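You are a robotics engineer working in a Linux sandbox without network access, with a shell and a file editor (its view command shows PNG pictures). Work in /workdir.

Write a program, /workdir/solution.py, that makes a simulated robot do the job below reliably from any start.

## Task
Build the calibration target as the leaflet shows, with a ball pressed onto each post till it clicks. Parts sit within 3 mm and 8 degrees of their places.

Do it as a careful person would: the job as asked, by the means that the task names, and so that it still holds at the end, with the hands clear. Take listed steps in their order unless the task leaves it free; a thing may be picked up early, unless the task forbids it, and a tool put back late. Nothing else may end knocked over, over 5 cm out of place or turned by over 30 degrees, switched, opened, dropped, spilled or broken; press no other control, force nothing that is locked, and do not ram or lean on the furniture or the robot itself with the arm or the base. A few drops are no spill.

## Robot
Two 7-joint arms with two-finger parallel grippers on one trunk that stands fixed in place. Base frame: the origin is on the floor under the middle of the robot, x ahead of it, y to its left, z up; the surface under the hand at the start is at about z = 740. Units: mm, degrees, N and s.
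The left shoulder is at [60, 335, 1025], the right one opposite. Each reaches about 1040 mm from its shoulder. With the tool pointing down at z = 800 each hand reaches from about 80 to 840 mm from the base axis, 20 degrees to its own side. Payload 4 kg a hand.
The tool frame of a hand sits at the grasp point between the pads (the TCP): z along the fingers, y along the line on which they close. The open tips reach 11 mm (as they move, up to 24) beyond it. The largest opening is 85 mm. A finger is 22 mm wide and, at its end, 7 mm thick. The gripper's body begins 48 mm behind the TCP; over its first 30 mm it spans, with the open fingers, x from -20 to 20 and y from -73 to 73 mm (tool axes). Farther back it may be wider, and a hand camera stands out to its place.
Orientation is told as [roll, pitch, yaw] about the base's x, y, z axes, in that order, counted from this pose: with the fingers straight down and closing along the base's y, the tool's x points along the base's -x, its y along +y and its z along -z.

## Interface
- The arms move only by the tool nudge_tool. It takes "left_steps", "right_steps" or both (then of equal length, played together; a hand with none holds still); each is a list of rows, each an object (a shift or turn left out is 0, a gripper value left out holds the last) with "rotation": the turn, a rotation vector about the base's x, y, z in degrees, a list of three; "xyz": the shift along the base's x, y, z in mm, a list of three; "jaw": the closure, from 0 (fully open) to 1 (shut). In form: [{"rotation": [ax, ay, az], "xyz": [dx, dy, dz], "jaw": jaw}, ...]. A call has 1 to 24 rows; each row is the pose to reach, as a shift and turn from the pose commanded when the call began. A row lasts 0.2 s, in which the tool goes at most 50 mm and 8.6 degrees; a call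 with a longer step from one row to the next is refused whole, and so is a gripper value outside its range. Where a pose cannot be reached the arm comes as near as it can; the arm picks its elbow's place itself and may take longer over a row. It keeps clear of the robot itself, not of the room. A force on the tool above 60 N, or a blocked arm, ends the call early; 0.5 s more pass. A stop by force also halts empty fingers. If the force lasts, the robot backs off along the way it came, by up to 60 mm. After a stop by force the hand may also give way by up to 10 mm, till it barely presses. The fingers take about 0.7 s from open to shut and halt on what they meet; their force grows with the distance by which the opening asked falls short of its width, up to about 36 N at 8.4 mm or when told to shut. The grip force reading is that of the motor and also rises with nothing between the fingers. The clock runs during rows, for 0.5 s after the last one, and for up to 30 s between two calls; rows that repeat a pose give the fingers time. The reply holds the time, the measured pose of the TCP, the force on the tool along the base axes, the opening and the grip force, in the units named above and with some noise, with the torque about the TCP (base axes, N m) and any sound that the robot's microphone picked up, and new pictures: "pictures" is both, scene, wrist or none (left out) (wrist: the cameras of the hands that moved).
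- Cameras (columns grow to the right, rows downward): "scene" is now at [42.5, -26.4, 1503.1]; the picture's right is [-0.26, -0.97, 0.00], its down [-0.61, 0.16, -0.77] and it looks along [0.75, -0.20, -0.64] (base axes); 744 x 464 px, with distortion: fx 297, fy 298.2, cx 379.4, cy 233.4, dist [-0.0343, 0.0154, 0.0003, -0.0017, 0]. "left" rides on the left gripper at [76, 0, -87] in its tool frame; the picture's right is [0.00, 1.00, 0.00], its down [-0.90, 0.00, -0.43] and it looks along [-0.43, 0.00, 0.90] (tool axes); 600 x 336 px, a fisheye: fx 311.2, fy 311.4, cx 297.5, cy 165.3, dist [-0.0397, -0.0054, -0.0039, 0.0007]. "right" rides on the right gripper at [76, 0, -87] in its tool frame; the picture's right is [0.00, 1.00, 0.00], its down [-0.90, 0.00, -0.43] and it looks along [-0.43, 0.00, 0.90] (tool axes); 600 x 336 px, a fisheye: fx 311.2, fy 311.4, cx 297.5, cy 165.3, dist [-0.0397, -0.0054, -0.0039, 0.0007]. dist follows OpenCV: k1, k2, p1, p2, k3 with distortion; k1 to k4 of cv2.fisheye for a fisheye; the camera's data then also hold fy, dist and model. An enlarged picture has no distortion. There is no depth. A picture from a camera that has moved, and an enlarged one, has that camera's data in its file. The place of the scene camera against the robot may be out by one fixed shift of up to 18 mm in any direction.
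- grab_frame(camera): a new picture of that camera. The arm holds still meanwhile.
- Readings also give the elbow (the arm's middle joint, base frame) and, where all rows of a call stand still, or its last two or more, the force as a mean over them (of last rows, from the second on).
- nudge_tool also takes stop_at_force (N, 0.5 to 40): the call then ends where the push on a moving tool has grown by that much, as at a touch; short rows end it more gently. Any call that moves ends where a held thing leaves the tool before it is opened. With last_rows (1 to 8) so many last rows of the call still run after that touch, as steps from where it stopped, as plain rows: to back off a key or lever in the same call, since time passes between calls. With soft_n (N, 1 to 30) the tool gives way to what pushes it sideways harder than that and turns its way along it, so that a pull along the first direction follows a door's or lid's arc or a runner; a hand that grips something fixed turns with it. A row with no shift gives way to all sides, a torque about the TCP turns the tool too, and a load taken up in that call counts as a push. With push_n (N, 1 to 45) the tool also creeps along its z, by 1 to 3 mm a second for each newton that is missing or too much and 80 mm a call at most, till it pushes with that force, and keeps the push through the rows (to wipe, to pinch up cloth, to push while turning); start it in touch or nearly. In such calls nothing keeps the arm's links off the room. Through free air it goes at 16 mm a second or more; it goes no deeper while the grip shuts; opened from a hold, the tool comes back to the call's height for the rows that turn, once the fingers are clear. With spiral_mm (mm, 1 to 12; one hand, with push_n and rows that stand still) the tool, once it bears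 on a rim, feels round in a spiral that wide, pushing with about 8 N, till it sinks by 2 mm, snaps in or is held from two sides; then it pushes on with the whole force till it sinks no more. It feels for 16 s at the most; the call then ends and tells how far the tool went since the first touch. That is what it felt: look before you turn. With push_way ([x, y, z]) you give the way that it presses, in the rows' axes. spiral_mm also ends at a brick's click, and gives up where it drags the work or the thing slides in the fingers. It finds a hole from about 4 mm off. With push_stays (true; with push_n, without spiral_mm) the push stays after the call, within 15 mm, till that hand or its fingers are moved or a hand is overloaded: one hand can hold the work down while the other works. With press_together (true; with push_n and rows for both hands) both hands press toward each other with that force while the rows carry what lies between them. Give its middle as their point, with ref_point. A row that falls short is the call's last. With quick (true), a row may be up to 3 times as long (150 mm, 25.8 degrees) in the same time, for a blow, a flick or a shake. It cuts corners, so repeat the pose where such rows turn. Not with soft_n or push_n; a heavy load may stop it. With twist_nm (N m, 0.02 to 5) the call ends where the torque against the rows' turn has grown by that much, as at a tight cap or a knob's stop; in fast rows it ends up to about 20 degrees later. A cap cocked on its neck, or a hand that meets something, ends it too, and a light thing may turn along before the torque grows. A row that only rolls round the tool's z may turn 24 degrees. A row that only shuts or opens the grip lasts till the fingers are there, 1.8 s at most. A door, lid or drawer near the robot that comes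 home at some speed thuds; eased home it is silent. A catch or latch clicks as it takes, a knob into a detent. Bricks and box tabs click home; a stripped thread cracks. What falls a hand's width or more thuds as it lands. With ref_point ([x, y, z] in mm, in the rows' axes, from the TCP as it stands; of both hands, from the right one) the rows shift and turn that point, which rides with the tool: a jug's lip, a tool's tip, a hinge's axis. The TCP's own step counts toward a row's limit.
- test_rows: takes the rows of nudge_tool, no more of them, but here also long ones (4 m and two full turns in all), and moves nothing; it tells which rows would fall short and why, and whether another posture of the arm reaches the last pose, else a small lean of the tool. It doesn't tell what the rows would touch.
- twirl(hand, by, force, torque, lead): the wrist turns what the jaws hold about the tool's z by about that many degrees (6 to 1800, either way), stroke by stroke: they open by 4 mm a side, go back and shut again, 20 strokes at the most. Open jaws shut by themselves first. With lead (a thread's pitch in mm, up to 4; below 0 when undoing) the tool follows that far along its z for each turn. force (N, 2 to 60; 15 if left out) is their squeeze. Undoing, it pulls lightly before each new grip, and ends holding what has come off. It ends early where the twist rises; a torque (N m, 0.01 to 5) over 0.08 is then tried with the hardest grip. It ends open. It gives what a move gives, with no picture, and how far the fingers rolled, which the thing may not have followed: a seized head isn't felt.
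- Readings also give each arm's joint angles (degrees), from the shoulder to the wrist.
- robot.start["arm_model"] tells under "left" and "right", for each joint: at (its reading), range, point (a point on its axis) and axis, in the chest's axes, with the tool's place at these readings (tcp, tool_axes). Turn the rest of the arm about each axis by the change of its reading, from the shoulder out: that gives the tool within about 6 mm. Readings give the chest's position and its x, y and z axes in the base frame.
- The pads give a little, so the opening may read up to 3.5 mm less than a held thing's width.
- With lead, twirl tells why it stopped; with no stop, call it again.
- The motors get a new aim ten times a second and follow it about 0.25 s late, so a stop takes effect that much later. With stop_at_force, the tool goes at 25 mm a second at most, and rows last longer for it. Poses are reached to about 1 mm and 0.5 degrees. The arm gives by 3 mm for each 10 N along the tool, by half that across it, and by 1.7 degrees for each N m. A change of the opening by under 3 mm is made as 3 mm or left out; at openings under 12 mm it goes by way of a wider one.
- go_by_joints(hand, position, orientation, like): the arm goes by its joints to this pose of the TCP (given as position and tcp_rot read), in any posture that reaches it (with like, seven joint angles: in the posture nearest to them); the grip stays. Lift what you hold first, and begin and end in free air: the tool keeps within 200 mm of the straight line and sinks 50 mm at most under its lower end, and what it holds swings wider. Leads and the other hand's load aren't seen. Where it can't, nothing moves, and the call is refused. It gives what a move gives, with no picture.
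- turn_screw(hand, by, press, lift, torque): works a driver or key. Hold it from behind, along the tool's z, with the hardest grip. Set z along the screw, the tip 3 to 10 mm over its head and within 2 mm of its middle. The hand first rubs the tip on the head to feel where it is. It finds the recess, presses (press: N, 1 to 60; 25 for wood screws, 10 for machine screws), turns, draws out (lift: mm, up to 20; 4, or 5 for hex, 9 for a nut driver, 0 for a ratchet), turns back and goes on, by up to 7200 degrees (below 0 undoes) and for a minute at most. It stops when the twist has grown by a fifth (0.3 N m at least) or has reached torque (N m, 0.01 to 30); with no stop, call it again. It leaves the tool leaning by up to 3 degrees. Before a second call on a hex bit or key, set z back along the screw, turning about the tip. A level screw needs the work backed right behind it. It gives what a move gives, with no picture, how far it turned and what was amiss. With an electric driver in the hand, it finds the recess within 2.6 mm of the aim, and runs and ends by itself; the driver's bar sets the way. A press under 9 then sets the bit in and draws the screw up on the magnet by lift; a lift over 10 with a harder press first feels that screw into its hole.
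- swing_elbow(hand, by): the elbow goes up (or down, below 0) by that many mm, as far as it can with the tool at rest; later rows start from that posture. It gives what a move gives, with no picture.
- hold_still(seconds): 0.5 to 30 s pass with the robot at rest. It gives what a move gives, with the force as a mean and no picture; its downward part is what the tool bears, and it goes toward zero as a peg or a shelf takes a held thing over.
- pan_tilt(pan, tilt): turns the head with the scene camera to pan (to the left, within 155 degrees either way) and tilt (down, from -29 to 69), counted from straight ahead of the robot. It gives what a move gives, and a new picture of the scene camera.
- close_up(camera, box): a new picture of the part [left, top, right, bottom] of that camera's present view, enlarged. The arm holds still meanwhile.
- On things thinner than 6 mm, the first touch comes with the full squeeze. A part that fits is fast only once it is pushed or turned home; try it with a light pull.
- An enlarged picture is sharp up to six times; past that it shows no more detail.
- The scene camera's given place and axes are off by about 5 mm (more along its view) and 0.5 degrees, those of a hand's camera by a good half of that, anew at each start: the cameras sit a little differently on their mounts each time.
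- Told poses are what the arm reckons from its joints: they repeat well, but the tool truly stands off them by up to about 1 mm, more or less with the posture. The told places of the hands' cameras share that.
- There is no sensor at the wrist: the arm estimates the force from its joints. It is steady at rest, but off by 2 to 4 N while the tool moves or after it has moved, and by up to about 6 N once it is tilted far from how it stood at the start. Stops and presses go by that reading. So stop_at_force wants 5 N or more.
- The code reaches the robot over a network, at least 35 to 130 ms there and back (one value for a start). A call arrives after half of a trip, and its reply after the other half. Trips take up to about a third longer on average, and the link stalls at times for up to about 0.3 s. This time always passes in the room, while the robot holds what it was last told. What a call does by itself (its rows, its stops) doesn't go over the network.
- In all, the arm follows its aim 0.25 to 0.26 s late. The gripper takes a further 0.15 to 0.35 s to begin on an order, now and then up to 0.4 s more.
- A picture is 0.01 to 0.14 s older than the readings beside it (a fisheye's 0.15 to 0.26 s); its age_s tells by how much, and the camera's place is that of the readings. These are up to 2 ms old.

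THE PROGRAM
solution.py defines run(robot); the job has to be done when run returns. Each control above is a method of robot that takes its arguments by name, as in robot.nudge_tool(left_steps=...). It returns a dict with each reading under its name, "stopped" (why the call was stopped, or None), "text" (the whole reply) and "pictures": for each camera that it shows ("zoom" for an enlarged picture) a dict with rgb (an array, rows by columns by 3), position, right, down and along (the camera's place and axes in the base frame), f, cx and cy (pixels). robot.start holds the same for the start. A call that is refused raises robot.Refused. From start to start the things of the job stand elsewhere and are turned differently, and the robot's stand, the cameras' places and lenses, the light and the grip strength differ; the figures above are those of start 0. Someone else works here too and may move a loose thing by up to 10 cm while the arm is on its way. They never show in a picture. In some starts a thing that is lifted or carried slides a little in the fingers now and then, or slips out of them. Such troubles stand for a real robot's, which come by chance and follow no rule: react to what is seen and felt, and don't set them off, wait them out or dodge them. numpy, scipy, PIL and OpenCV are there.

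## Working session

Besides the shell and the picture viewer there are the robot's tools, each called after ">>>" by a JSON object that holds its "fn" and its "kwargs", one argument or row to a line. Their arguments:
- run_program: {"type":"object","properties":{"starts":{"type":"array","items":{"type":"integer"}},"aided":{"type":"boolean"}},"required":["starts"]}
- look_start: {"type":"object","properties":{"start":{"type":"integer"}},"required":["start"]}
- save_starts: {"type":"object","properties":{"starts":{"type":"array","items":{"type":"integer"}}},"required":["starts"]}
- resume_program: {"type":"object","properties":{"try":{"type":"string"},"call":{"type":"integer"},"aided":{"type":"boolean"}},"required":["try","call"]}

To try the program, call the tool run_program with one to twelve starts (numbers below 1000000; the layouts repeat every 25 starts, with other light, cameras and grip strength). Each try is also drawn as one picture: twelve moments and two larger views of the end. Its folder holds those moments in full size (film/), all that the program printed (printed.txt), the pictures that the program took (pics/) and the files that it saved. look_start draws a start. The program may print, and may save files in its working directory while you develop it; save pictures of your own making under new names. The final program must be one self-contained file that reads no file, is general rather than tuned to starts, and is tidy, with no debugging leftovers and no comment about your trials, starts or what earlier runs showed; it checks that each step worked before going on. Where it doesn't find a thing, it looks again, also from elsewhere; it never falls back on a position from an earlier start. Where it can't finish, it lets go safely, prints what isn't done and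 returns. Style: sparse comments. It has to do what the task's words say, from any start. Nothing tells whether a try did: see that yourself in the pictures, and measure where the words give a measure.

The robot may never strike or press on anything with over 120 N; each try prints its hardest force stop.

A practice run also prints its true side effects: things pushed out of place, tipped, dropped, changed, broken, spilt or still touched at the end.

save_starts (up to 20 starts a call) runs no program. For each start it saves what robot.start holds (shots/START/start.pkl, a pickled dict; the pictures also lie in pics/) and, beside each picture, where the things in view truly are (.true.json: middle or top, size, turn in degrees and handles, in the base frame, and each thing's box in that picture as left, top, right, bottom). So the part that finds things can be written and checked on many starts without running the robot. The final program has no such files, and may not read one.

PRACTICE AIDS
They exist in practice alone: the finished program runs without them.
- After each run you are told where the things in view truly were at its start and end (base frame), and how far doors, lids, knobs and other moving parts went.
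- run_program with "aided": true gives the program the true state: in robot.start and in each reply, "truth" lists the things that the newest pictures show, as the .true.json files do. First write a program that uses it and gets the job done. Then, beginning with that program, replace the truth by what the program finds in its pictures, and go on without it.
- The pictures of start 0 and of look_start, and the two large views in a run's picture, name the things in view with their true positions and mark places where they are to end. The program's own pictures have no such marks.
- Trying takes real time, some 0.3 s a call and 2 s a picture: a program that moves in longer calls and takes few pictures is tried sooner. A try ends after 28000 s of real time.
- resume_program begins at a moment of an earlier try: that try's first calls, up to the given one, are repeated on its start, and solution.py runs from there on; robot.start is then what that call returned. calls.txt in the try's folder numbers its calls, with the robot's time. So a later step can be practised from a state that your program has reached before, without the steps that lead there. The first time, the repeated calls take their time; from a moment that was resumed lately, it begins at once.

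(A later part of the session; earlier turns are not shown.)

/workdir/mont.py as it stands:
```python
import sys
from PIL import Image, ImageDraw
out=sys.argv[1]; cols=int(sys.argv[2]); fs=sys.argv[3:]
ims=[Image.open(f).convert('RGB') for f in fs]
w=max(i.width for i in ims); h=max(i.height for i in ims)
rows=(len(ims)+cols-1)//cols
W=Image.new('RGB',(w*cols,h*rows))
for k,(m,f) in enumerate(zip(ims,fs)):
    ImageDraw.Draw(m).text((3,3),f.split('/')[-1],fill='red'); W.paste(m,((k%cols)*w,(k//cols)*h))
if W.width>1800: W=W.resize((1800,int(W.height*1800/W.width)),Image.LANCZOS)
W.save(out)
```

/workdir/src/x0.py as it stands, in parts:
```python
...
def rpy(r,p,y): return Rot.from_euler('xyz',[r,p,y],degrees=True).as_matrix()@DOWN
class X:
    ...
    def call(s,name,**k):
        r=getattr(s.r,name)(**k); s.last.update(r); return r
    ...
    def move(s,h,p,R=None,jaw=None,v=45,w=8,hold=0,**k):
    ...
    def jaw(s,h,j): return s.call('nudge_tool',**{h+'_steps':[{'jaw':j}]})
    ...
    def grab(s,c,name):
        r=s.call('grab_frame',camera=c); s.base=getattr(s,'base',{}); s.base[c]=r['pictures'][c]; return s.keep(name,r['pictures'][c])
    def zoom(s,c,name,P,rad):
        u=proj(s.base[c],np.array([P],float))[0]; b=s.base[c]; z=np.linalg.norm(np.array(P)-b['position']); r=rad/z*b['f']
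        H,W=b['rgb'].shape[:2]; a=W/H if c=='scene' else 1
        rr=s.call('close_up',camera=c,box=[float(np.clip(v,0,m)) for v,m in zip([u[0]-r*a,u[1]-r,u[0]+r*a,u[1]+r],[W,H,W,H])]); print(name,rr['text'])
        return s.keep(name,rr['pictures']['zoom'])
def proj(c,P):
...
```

View /workdir/pics/m.png

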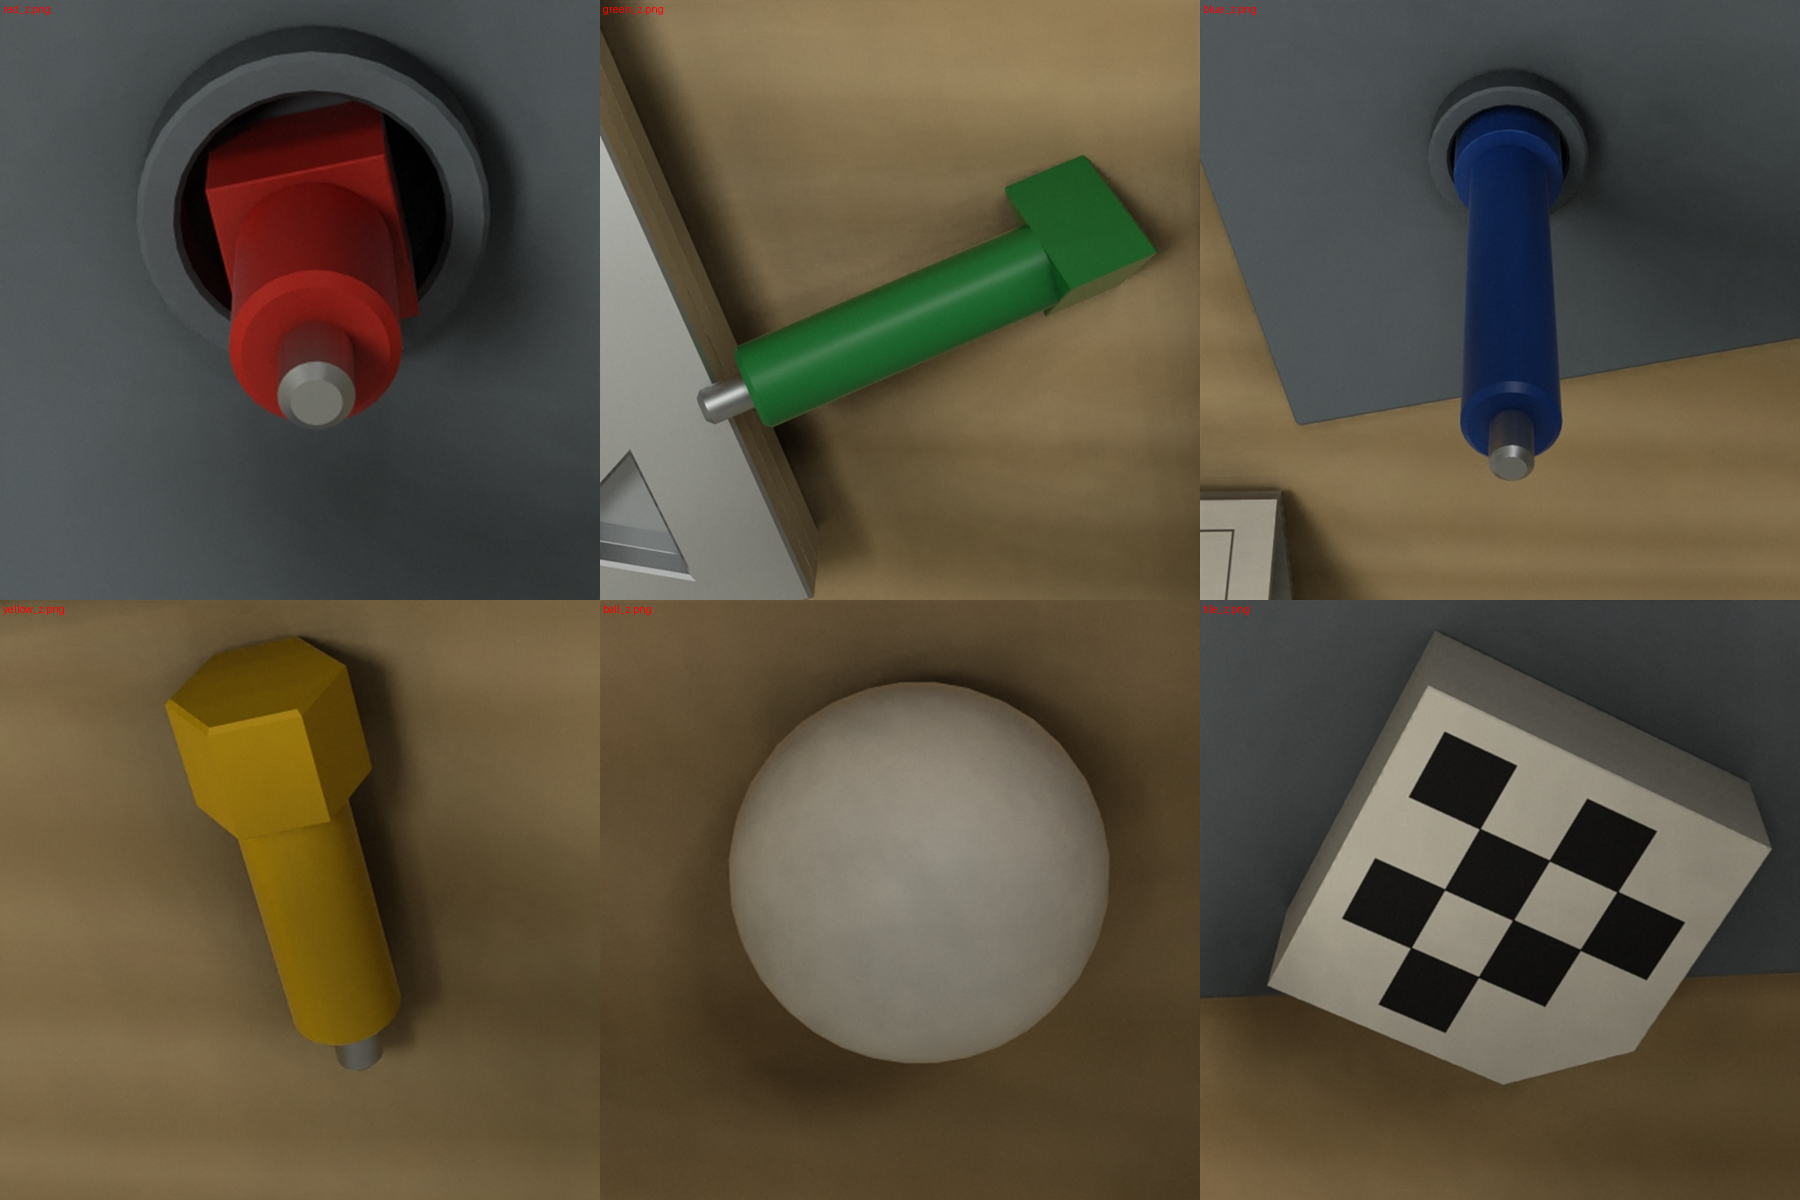

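View /workdir/pics/m2.png

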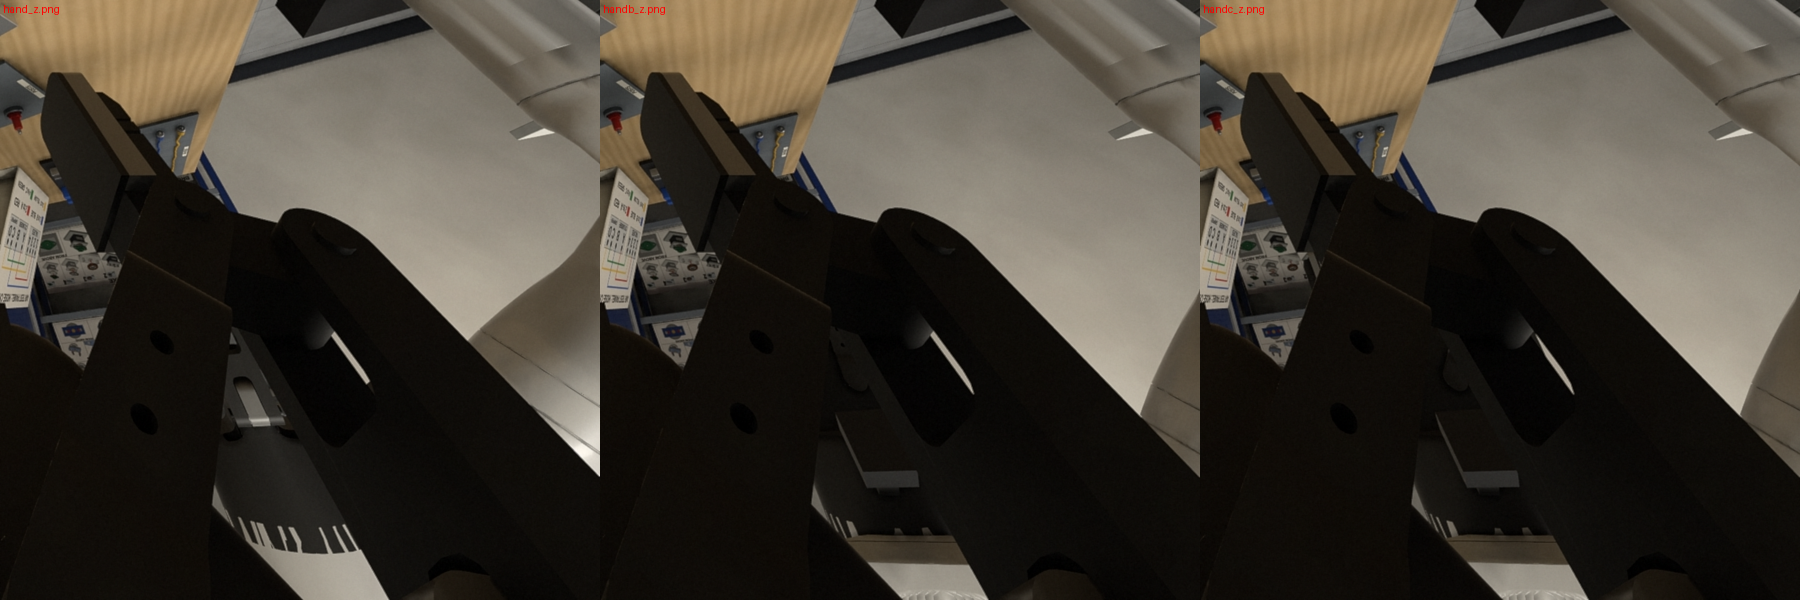

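View /workdir/pics/m3.png

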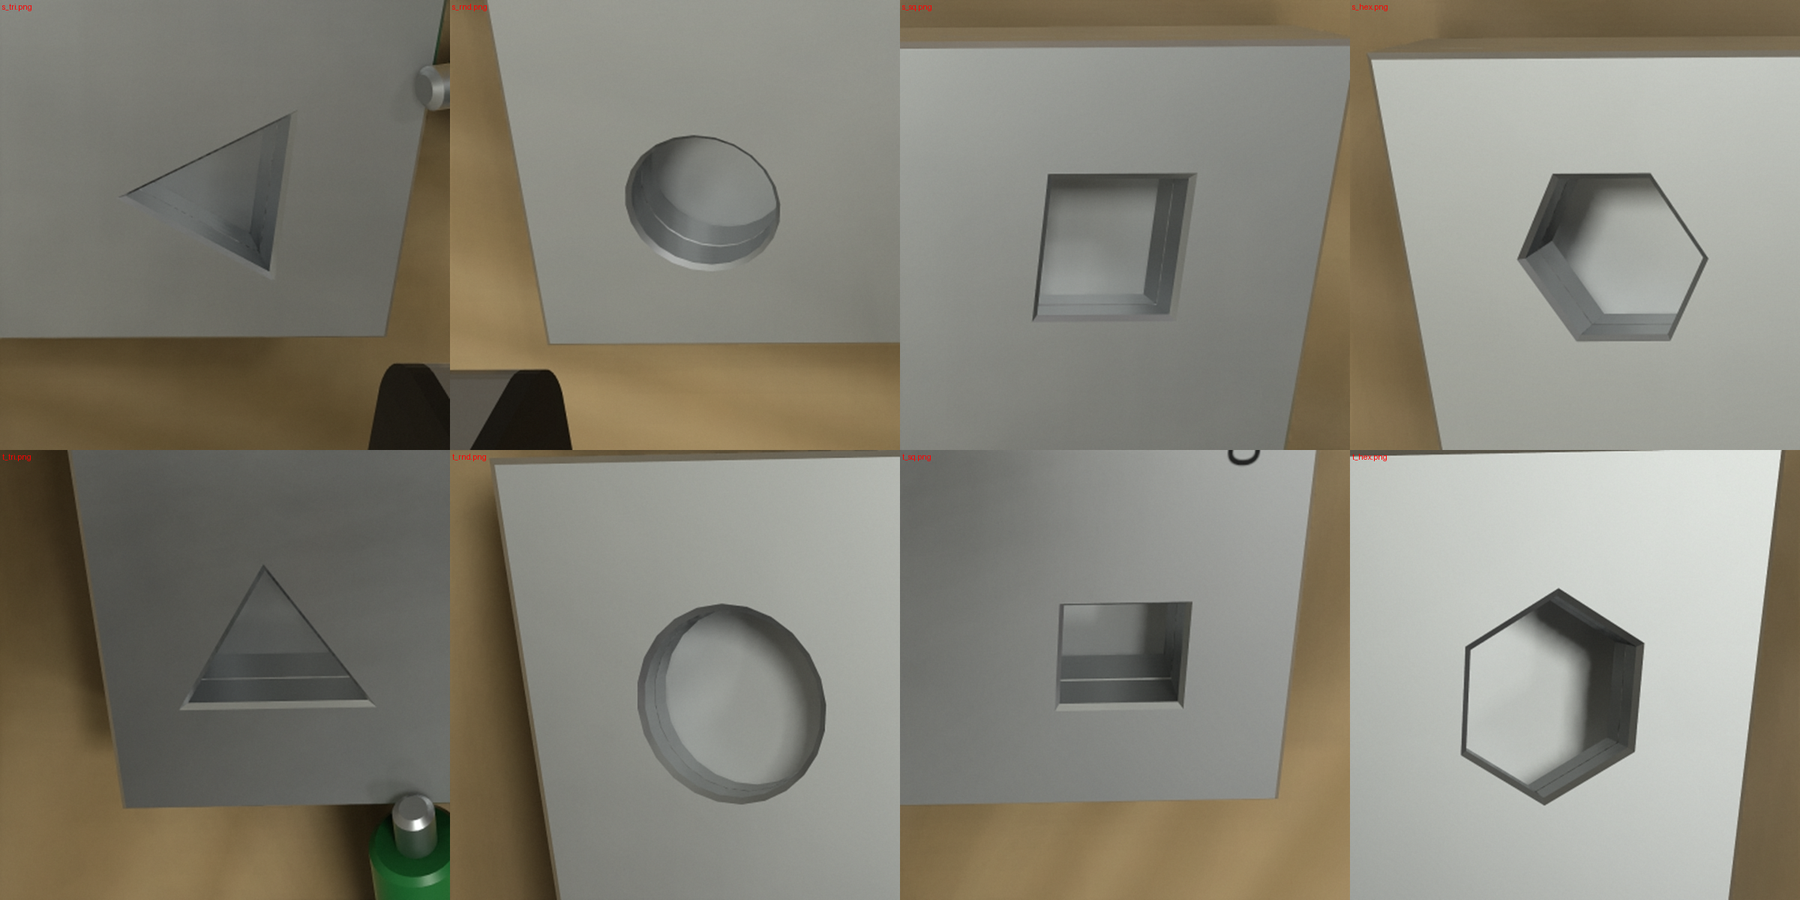

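```bash
cd /workdir; cat > an1.py <<'E'
import pickle,glob,numpy as np
np.set_printoptions(precision=2,suppress=True,linewidth=200)
exec(open('src/x0.py').read())
for f in sorted(glob.glob('runs/006_start1/*.pkl'))[:40:2]:
    d=pickle.load(open(f,'rb'))
    h=min(d['tcp'],key=lambda k:np.linalg.norm(d['tcp'][k][0]-d['position']))
    p,R=d['tcp'][h]; Rc=np.array([d['right'],d['down'],d['along']]).T
    print(f.split('/')[-1],h,R.T@(d['position']-p),Rot.from_matrix(R.T@Rc).as_euler('xyz',degrees=True),d['f'])
for s in range(0,25,3):
    st=pickle.load(open(f'shots/{s}/start.pkl','rb'))
    for h in('left','right'):
        d=st['pictures'][h]; p=np.array(st[h+'_position']);R=rpy(*st[h+'_tcp_rot']);Rc=np.array([d['right'],d['down'],d['along']]).T
        print(s,h,R.T@(d['position']-p),Rot.from_matrix(R.T@Rc).as_euler('xyz',degrees=True),d['f'],d['cx'],d['cy'],d['rgb'].shape)
    d=st['pictures']['scene']; print('   ',d['f'],d['position'],d['rgb'].shape)
# zero configuration
st=pickle.load(open('shots/0/start.pkl','rb'))
for h in('left','right'):
    m=st['arm_model'][h]; pts=np.array(m['point']+[m['tcp']]); ax=np.array(m['axis']); T=np.array(m['tool_axes']).T
    for i in range(7):
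        Ri=Rot.from_rotvec(-ax[i]/np.linalg.norm(ax[i])*m['at'][i],degrees=True).as_matrix()
        pts[i+1:]=(pts[i+1:]-pts[i])@Ri.T+pts[i]; ax[i+1:]=ax[i+1:]@Ri.T; T=Ri@T
    print(h,pts,ax,T,sep='\n')
E
python3 an1.py
cat > src/e1.py <<'E'
def run(robot):
    x=X(robot)
    def gj(h,p,e,like=None):
        k={'like':like} if like else {}
        r=x.call('go_by_joints',hand=h,position=p,orientation=e,**k); print(r['time'],r[h+'_position'],r[h+'_tcp_rot'],r[h+'_joint angles'],r[h+'_elbow'],r['text'].split('head pan')[1]); return r
    gj('right',[300,-560,1060],[0,0,-60],[-60,20,-20,100,10,70,90])
    gj('left',[300,560,1060],[0,0,60],[-60,20,-20,100,10,70,90])
    x.grab('scene','parked')
    x.call('pan_tilt',pan=0,tilt=35)
    gj('left',[520,0,1080],[0,0,90],[20,30,-20,80,10,70,60])
    x.grab('scene','s'); x.zoom('scene','h1',[520,0,1170],130)
    x.move('left',[520,0,1080],rpy(0,0,180));x.grab('scene','s'); x.zoom('scene','h2',[520,0,1170],130)
    x.move('left',[520,0,1080],rpy(0,0,180),jaw=0.67,hold=6); x.zoom('scene','h3',[520,0,1170],130); print(x.last['left_gripper_width'])
    x.move('left',[520,0,1080],rpy(0,0,90))
    R=Rot.from_euler('y',35,degrees=True).as_matrix()
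    r=x.move('left',[450,0,1050],R@rpy(0,0,90)); print(r['text'])
    x.grab('scene','s'); x.zoom('scene','h4',[500,0,1130],130)
    r=x.move('left',[450,0,1050],R@rpy(0,0,180)); print(r['text'])
    x.grab('scene','s'); x.zoom('scene','h5',[500,0,1130],130)
    x.jaw('left',0); x.zoom('scene','h6',[500,0,1130],130)
    print(x.last.keys())
    r=x.call('test_rows',left_steps=[{'xyz':[0,0,-50],'rotation':[0,-35,0]},{'xyz':[600,0,-50],'rotation':[0,-35,0]}]); print(r)
E
cat src/x0.py src/e1.py > solution.py
```

```text
ball.pkl right [ 76.8   -0.27 -86.4 ] [-25.58   0.11  90.01] 311.2
blue.pkl left [ 77.36  -1.13 -87.4 ] [-25.6    0.12  89.95] 311.2
green.pkl left [ 77.55  -1.05 -87.43] [-25.54   0.12  90.01] 311.2
hand.pkl right [ 76.87  -0.03 -86.33] [-25.52   0.04  89.94] 311.2
handb.pkl right [ 77.07  -0.16 -86.36] [-25.63   0.04  89.94] 311.2
handc.pkl right [ 77.07  -0.01 -86.36] [-25.63  -0.05  89.94] 311.2
plate.pkl left [ 77.73  -0.44 -87.54] [-25.56   0.07  89.98] 311.2
plate2_z.pkl left [ 76.96   0.97 -87.63] [-25.48  -0.12  89.94] 474.9
red.pkl left [ 77.45  -0.62 -87.54] [-25.62   0.11  90.02] 311.2
s_hex.pkl left [ 77.73  -0.44 -87.54] [-25.56   0.07  89.97] 2238.2
s_rnd.pkl left [ 77.73  -0.44 -87.54] [-25.57   0.07  89.97] 2238.2
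s_tri.pkl left [ 77.73  -0.44 -87.54] [-25.56   0.07  89.97] 2238.2
t_pocket.pkl left [ 76.96   0.97 -87.53] [-25.48  -0.11  89.94] 1620.0
t_sq.pkl left [ 76.96   0.97 -87.53] [-25.49  -0.12  89.94] 2238.2
tile.pkl right [ 76.9  -0.5 -86.2] [-25.59   0.12  89.94] 311.2
yellow.pkl left [ 77.25  -0.66 -87.23] [-25.6    0.07  89.97] 311.2
0 left [ 75.   -0.7 -87.1] [-25.5    0.01  89.9 ] 311.2 297.5 165.3 (336, 600, 3)
0 right [ 75.85  -0.5  -86.03] [-25.51   0.02  89.97] 311.2 297.5 165.3 (336, 600, 3)
    297.0 [  42.5  -26.4 1503.1] (464, 744, 3)
3 left [ 75.25   0.23 -87.37] [-25.47  -0.01  89.95] 311.2 297.5 165.3 (336, 600, 3)
3 right [ 75.75   0.25 -86.23] [-25.51  -0.03  89.97] 311.2 297.5 165.3 (336, 600, 3)
    397.3 [  31.3  -14.8 1482.5] (464, 744, 3)
6 left [ 75.3   -0.24 -87.3 ] [-25.5   -0.03  90.12] 311.2 297.5 165.3 (336, 600, 3)
6 right [ 76.55  -0.27 -85.93] [-25.45   0.    90.12] 311.2 297.5 165.3 (336, 600, 3)
    343.4 [  33.5   -2.6 1483.7] (464, 744, 3)
9 left [ 77.05  -0.9  -87.23] [-25.55   0.01  90.03] 311.2 297.5 165.3 (336, 600, 3)
9 right [ 76.7  -0.4 -86. ] [-25.54   0.01  90.03] 311.2 297.5 165.3 (336, 600, 3)
    300.9 [  32.8   15.2 1484.6] (464, 744, 3)
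12 left [ 76.4   1.  -87.2] [-25.48  -0.01  90.04] 311.2 297.5 165.3 (336, 600, 3)
12 right [ 76.4   0.6 -86.5] [-25.44   0.01  90.04] 311.2 297.5 165.3 (336, 600, 3)
    342.0 [  36.6    1.7 1487.8] (464, 744, 3)
15 left [ 75.    -0.57 -87.4 ] [-25.48   0.04  89.9 ] 311.2 297.5 165.3 (336, 600, 3)
15 right [ 75.7   -0.35 -86.3 ] [-25.52   0.03  89.94] 311.2 297.5 165.3 (336, 600, 3)
    399.7 [  38.7   -4.3 1490.9] (464, 744, 3)
18 left [ 77.45  -0.02 -87.44] [-25.46   0.04  90.05] 311.2 297.5 165.3 (336, 600, 3)
18 right [ 76.55   0.   -86.53] [-25.48   0.01  89.99] 311.2 297.5 165.3 (336, 600, 3)
    331.0 [  34.3    4.6 1485. ] (464, 744, 3)
21 left [ 76.6  -1.  -87.2] [-25.54  -0.09  89.92] 311.2 297.5 165.3 (336, 600, 3)
21 right [ 76.5  -0.2 -86. ] [-25.55  -0.09  89.97] 311.2 297.5 165.3 (336, 600, 3)
    387.5 [  32.2  -12.6 1483.1] (464, 744, 3)
24 left [ 76.8    0.85 -87.  ] [-25.44  -0.08  89.92] 311.2 297.5 165.3 (336, 600, 3)
24 right [ 76.7   0.5 -86.4] [-25.48   0.    89.96] 311.2 297.5 165.3 (336, 600, 3)
    312.1 [  32.7    6.4 1482.9] (464, 744, 3)
left
[[  60.    330.   -128.4 ]
 [  60.05  335.41    0.  ]
 [  60.02  341.7   210.33]
 [  60.01  335.37  420.78]
 [  60.05  328.97  629.2 ]
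 [  60.1   328.76  735.12]
 [  60.1   328.64  902.52]
 [  60.07  328.62 1044.62]]
[[ 0.  0. -1.]
 [-0.  1.  0.]
 [ 0. -0.  1.]
 [-0.  1.  0.]
 [ 0. -0.  1.]
 [-0.  1.  0.]
 [ 0. -0.  1.]]
[[-1.  0.  0.]
 [-0. -1. -0.]
 [ 0. -0.  1.]]
right
[[  60.   -330.   -128.4 ]
 [  60.   -335.37    0.  ]
 [  60.03 -341.79  210.36]
 [  60.05 -335.33  420.74]
 [  60.03 -328.94  629.17]
 [  60.06 -328.76  735.13]
 [  60.09 -328.59  902.63]
 [  60.16 -328.54 1044.63]]
[[ 0.  0.  1.]
 [-0.  1.  0.]
 [-0.  0. -1.]
 [-0.  1.  0.]
 [-0.  0. -1.]
 [-0.  1.  0.]
 [-0.  0. -1.]]
[[-1. -0.  0.]
 [ 0. -1. -0.]
 [ 0. -0.  1.]]
```

>>> {"fn": "run_program", "kwargs": {
  "starts": [19],
  "aided": true
}}

```text
start 19: the program ran to its end; ended at 31 s after 22 calls; force stops 0; side effects: none; picture: runs/007_start19/film.png
truly, at the start (base frame, mm): socket plate middle [650.0, 12.0, 751.0], turned -93.0 degrees; red post middle [607.0, 321.0, 770.0], turned -84.0 degrees; yellow post middle [938.0, 293.0, 769.0], turned 125.0 degrees; green post middle [671.0, 373.0, 786.0], turned -40.0 degrees; blue post middle [712.0, 232.0, 794.0], turned -84.0 degrees; chequered tile middle [617.0, -394.0, 758.0], turned -8.0 degrees; white gauge ball middle [704.0, -352.0, 762.0], turned 29.0 degrees; white gauge ball middle [542.0, -9.0, 753.0], turned -6.0 degrees; white gauge ball middle [506.0, 50.0, 753.0], turned 43.0 degrees; white gauge ball middle [760.0, -352.0, 762.0], turned 80.0 degrees; ball board middle [653.0, -291.0, 747.0], turned -77.0 degrees; post board middle [657.0, 276.0, 748.0], turned -84.0 degrees
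truly, at the end (base frame, mm): socket plate middle [650.0, 12.0, 751.0], turned -93.0 degrees; red post middle [607.0, 321.0, 770.0], turned -84.0 degrees; yellow post middle [938.0, 293.0, 769.0], turned 125.0 degrees; green post middle [671.0, 373.0, 786.0], turned -40.0 degrees; blue post middle [712.0, 232.0, 794.0], turned -84.0 degrees; chequered tile middle [617.0, -394.0, 758.0], turned -8.0 degrees; white gauge ball middle [704.0, -352.0, 762.0], turned 29.0 degrees; white gauge ball middle [542.0, -9.0, 753.0], turned -6.0 degrees; white gauge ball middle [506.0, 50.0, 753.0], turned 43.0 degrees; white gauge ball middle [760.0, -352.0, 762.0], turned 80.0 degrees
', 'text', 'time', 'left_position', 'left_tcp_rot', 'left_wrist_force', 'left_wrist_torque', 'left_gripper_width', 'left_gripper_force', 'left_joint angles', 'left_elbow', 'right_position', 'right_tcp_rot', 'right_wrist_force', 'right_wrist_torque', 'right_gripper_width', 'right_gripper_force', 'right_joint angles', 'right_elbow', 'chest position', 'chest axes', 'head pan, tilt', 'truth', 'pictures', 'arm_model', 'taken', '3.54 times; it has an f, cx and cy of its own', "left joints allow a turn about the tool's z of", 'left_mean force', 'right_mean force', 'left hand out of reach, approached as far as the arm can', '3.59 times; it has an f, cx and cy of its own'])
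{'stopped': None, 'text': 'left hand would fall short: row 2 (row 2: joint 4 at its end (1 is at the shoulder); short by 361.0 mm and 0.0 degrees; no clear posture reaches the last pose from here)', 'left hand would fall short': 'row 2 (row 2: joint 4 at its end (1 is at the shoulder); short by 361.0 mm and 0.0 degrees; no clear posture reaches the last pose from here)', 'truth': [{'name': 'socket plate', 'centre': [650.0, 12.0, 751.0], 'size': [176.0, 120.0, 22.0], 'yaw': -93.0, 'tilt': 0, 'foot_top_z': [740.0, 762.0]}, {'name': 'red post', 'centre': [607.0, 321.0, 770.0], 'size': [16.0, 16.0, 42.0], 'yaw': -84.0, 'tilt': 0, 'foot_top_z': [749.0, 791.0]}, {'name': 'yellow post', 'centre': [938.0, 293.0, 769.0], 'size': [21.0, 18.0, 58.0], 'yaw': 125.0, 'tilt': 0, 'foot_top_z': [740.0, 798.0]}, {'name': 'green post', 'centre': [671.0, 373.0, 786.0], 'size': [21.0, 24.0, 74.0], 'yaw': -40.0, 'tilt': 0, 'foot_top_z': [749.0, 823.0]}, {'name': 'blue post', 'centre': [712.0, 232.0, 794.0], 'size': [20.0, 20.0, 90.0], 'yaw': -84.0, 'tilt': 0, 'foot_top_z': [749.0, 839.0]}, {'name': 'chequered tile', 'centre': [617.0, -394.0, 758.0], 'size': [44.0, 44.0, 18.0], 'yaw': -8.0, 'tilt': 0, 'foot_top_z': [749.0, 767.0]}, {'name': 'white gauge ball', 'centre': [704.0, -352.0, 762.0], 'size': [28.0, 28.0, 26.0], 'yaw': 29.0, 'tilt': 0, 'foot_top_z': [749.0, 775.0]}, {'name': 'white gauge ball', 'centre': [542.0, -9.0, 753.0], 'size': [28.0, 28.0, 26.0], 'yaw': -6.0, 'tilt': 0, 'foot_top_z': [740.0, 766.0]}, {'name': 'white gauge ball', 'centre': [506.0, 50.0, 753.0], 'size': [28.0, 28.0, 26.0], 'yaw': 43.0, 'tilt': 0, 'foot_top_z': [740.0, 766.0]}, {'name': 'white gauge ball', 'centre': [760.0, -352.0, 762.0], 'size': [28.0, 28.0, 26.0], 'yaw': 80.0, 'tilt': 0, 'foot_top_z': [749.0, 775.0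]}], 'pictures': {}}
```

```bash
cd /workdir/runs/007_start19; head -c 2500 printed.txt | cut -c1-260; python3 ../../mont.py ../../pics/m.png 2 h1.png h2.png h3.png parked.png h4.png h5.png
```

```text
5.0 [299.4, -559.7, 1060.5] [0.2, -0.1, -59.9] [-99.6, 9.9, -64.0, 98.9, 9.0, 76.7, 154.0] [40.1, -395.0, 1440.1] , tilt: [2.6, 47.6]
9.7 [299.6, 559.7, 1059.7] [0.1, 0.3, 60.1] [-98.3, 10.3, -63.1, 98.6, 9.4, 77.1, 153.3] [41.1, 398.1, 1440.0] , tilt: [2.6, 47.6]
17.8 [520.0, -0.2, 1080.1] [0.0, 0.2, 90.1] [39.8, 36.8, 10.5, 48.2, -6.5, 95.3, 58.0] [257.9, 172.0, 1361.2] , tilt: [0.0, 35.0]
h1 3.54 times; it has an f, cx and cy of its own
h2 3.54 times; it has an f, cx and cy of its own
h3 3.54 times; it has an f, cx and cy of its own
28.8
time: 27.9
left_position: [468.8, 1.0, 1058.8]
left_tcp_rot: [25.1, 0.4, 90.0]
left_wrist_force: [2.1, -0.6, 0.8]
left_wrist_torque: [0.29, -0.03, -0.13]
left_gripper_width: 28.8
left_gripper_force: 0.1
left_joint angles: [26.4, 50.5, -18.1, 32.7, -2.6, 117.5, 48.8]
left_elbow: [352.0, 191.0, 1294.0]
left hand out of reach, approached as far as the arm can: row 4 (row 4: joint 6 at its end (1 is at the shoulder); short by 6.0 mm and 3.0 degrees)
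right_position: [299.7, -559.7, 1060.3]
right_tcp_rot: [0.2, -0.1, -59.8]
right_wrist_force: [-1.0, 1.1, -0.6]
right_wrist_torque: [-0.12, -0.22, 0.18]
right_gripper_width: 85.2
right_gripper_force: 0.1
right_joint angles: [-99.5, 10.0, -63.9, 98.8, 9.1, 76.7, 153.9]
right_elbow: [40.1, -395.0, 1440.1]
left joints allow a turn about the tool's z of: [130.0, -230.0]
chest position: [0.1, -0.1, 1024.9]
chest axes: [[1.0, 0.0, 0.0], [0.0, 1.0, 0.0], [0.0, 0.0, 1.0]]
head pan, tilt: [0.0, 35.0]
h4 3.59 times; it has an f, cx and cy of its own
time: 28.9
left_position: [467.4, 0.8, 1058.8]
left_tcp_rot: [25.0, -3.6, 98.4]
left_wrist_force: [1.9, 1.1, -0.9]
left_wrist_torque: [-0.08, 0.26, 0.03]
left_gripper_width: 28.8
left_gripper_force: 0.0
left_joint angles: [24.0, 51.5, -27.9, 32.7, 3.9, 117.4, 36.3]
left_elbow: [361.9, 202.1, 1289.0]
left hand out of reach, approached as far as the arm can: row 2 (row 2: joint 6 at its end (1 is at the shoulder); short by 2.0 mm and 6.0 degrees)
right_position: [299.7, -559.7, 1060.4]
right_tcp_rot: [0.2, -0.1, -59.8]
right_wrist_force: [-1.1, 1.5, -0.8]
right_wrist_torque: [-0.19, -0.23, 0.2]
right_gripper_width: 85.2
right_gripper_force: 0.0
right_joint angles: [-99.5, 10.0, -63.9, 98.8, 9.1, 76.7, 154.0]
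right_elbow: [40.1, -395.0, 1440.1]
left joints allow a turn about the tool's z of: [140.0, -220.0]
chest position: [0.1, -0.1, 1024.9]
chest axes: [[1.0, 0.0, 0.0], [0.0, 1.0, 0.0], [0.0, 0.0, 1.0]]
head pan, tilt: [0.0, 35.0]
h5 3.59 times;
```

View /workdir/pics/m.png

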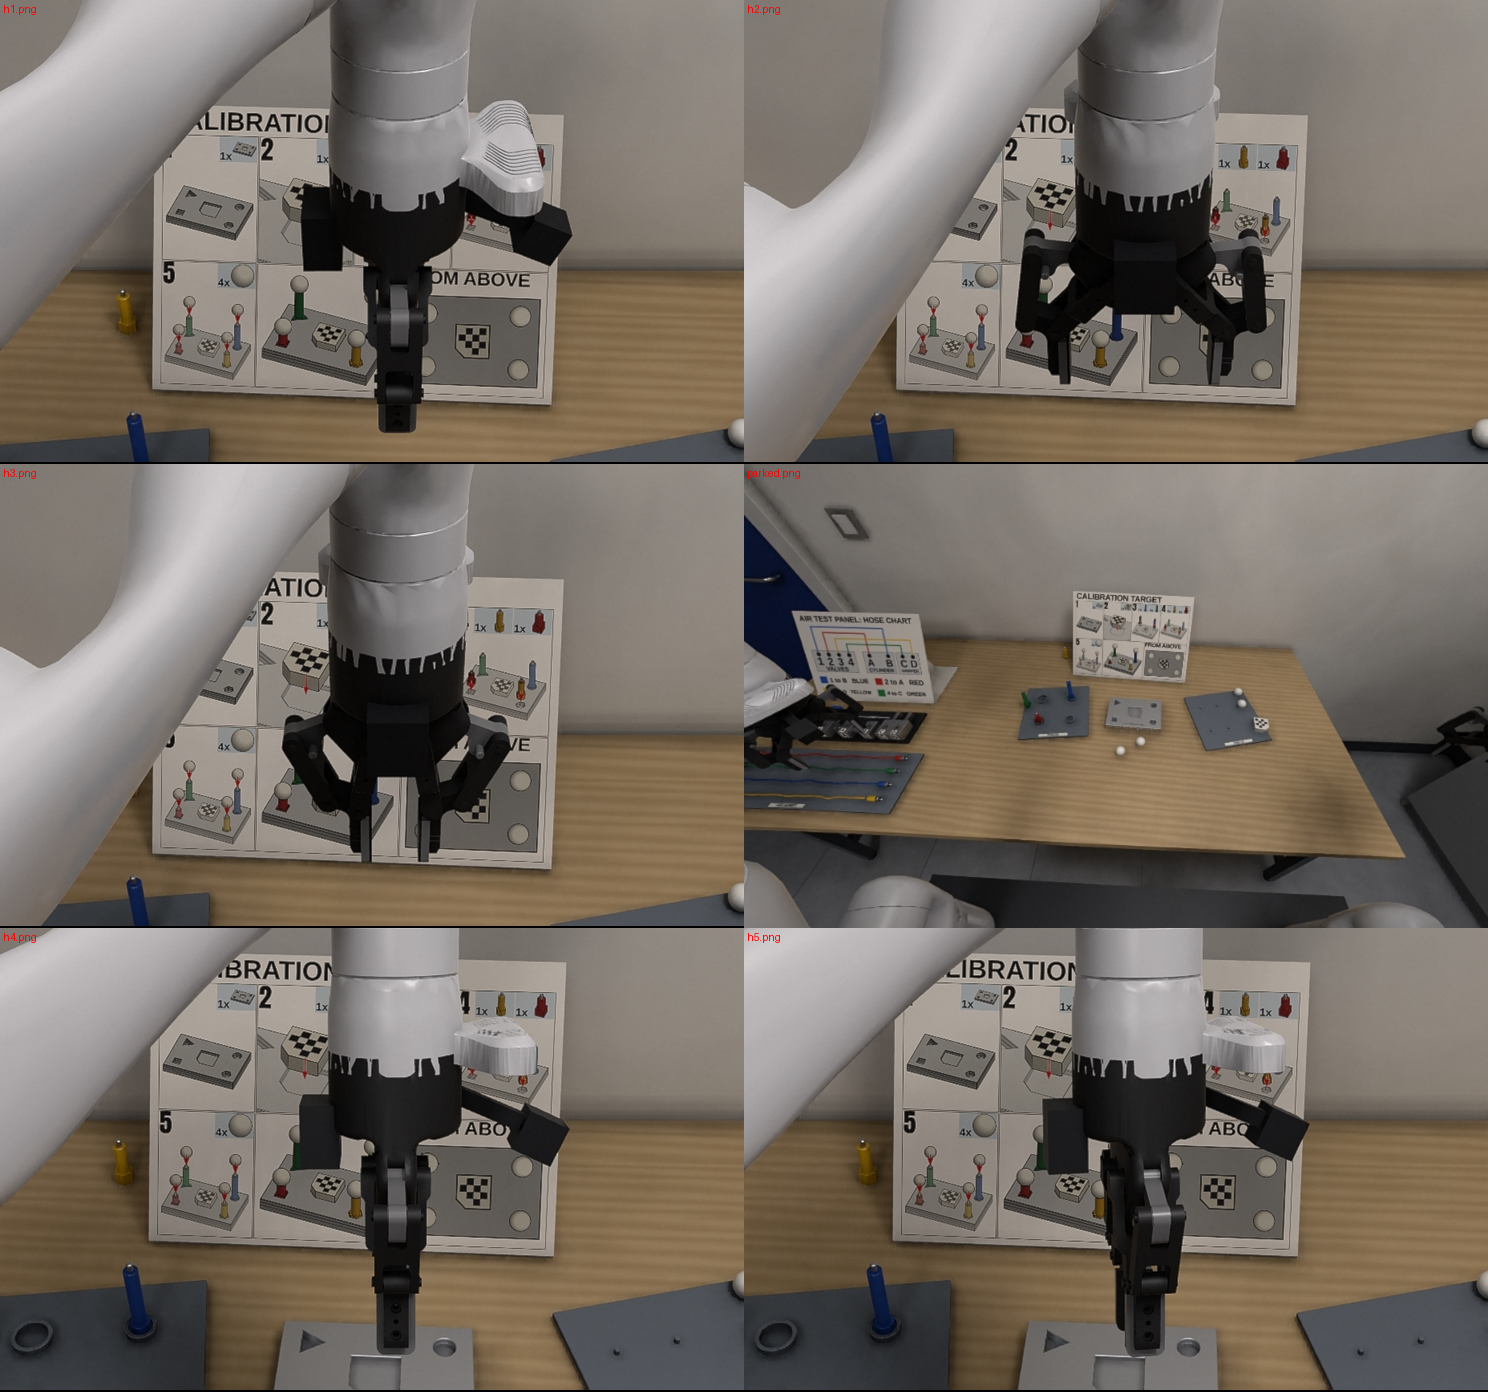

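```bash
cd /workdir
cat > an2.py <<'E'
import pickle,numpy as np,cv2
exec(open('src/x0.py').read())
def ortho(d,c,yaw,z,half,res):
    t=np.radians(yaw); n=int(2*half/res); g=(np.arange(n)+.5)*res-half
    A,B=np.meshgrid(g,-g)
    P=np.stack([c[0]+A*np.cos(t)-B*np.sin(t),c[1]+A*np.sin(t)+B*np.cos(t),A*0+z],-1).reshape(-1,3)
    u=proj(d,P).reshape(n,n,2).astype(np.float32)
    return cv2.remap(d['rgb'],u,None,cv2.INTER_CUBIC)
L=lambda n:pickle.load(open(f'runs/006_start1/{n}.pkl','rb'))
a=ortho(L('plate_z'),[617,55],-72,762,100,.25); b=ortho(L('plate2_z'),[617,55],-72,762,100,.25)
t=ortho(L('tile_z'),[767,-273],152,767,32,.08)
cv2.imwrite('pics/m.png',np.hstack([a,b,t])[...,::-1])
E
python3 an2.py
```

```text
(no output)
```

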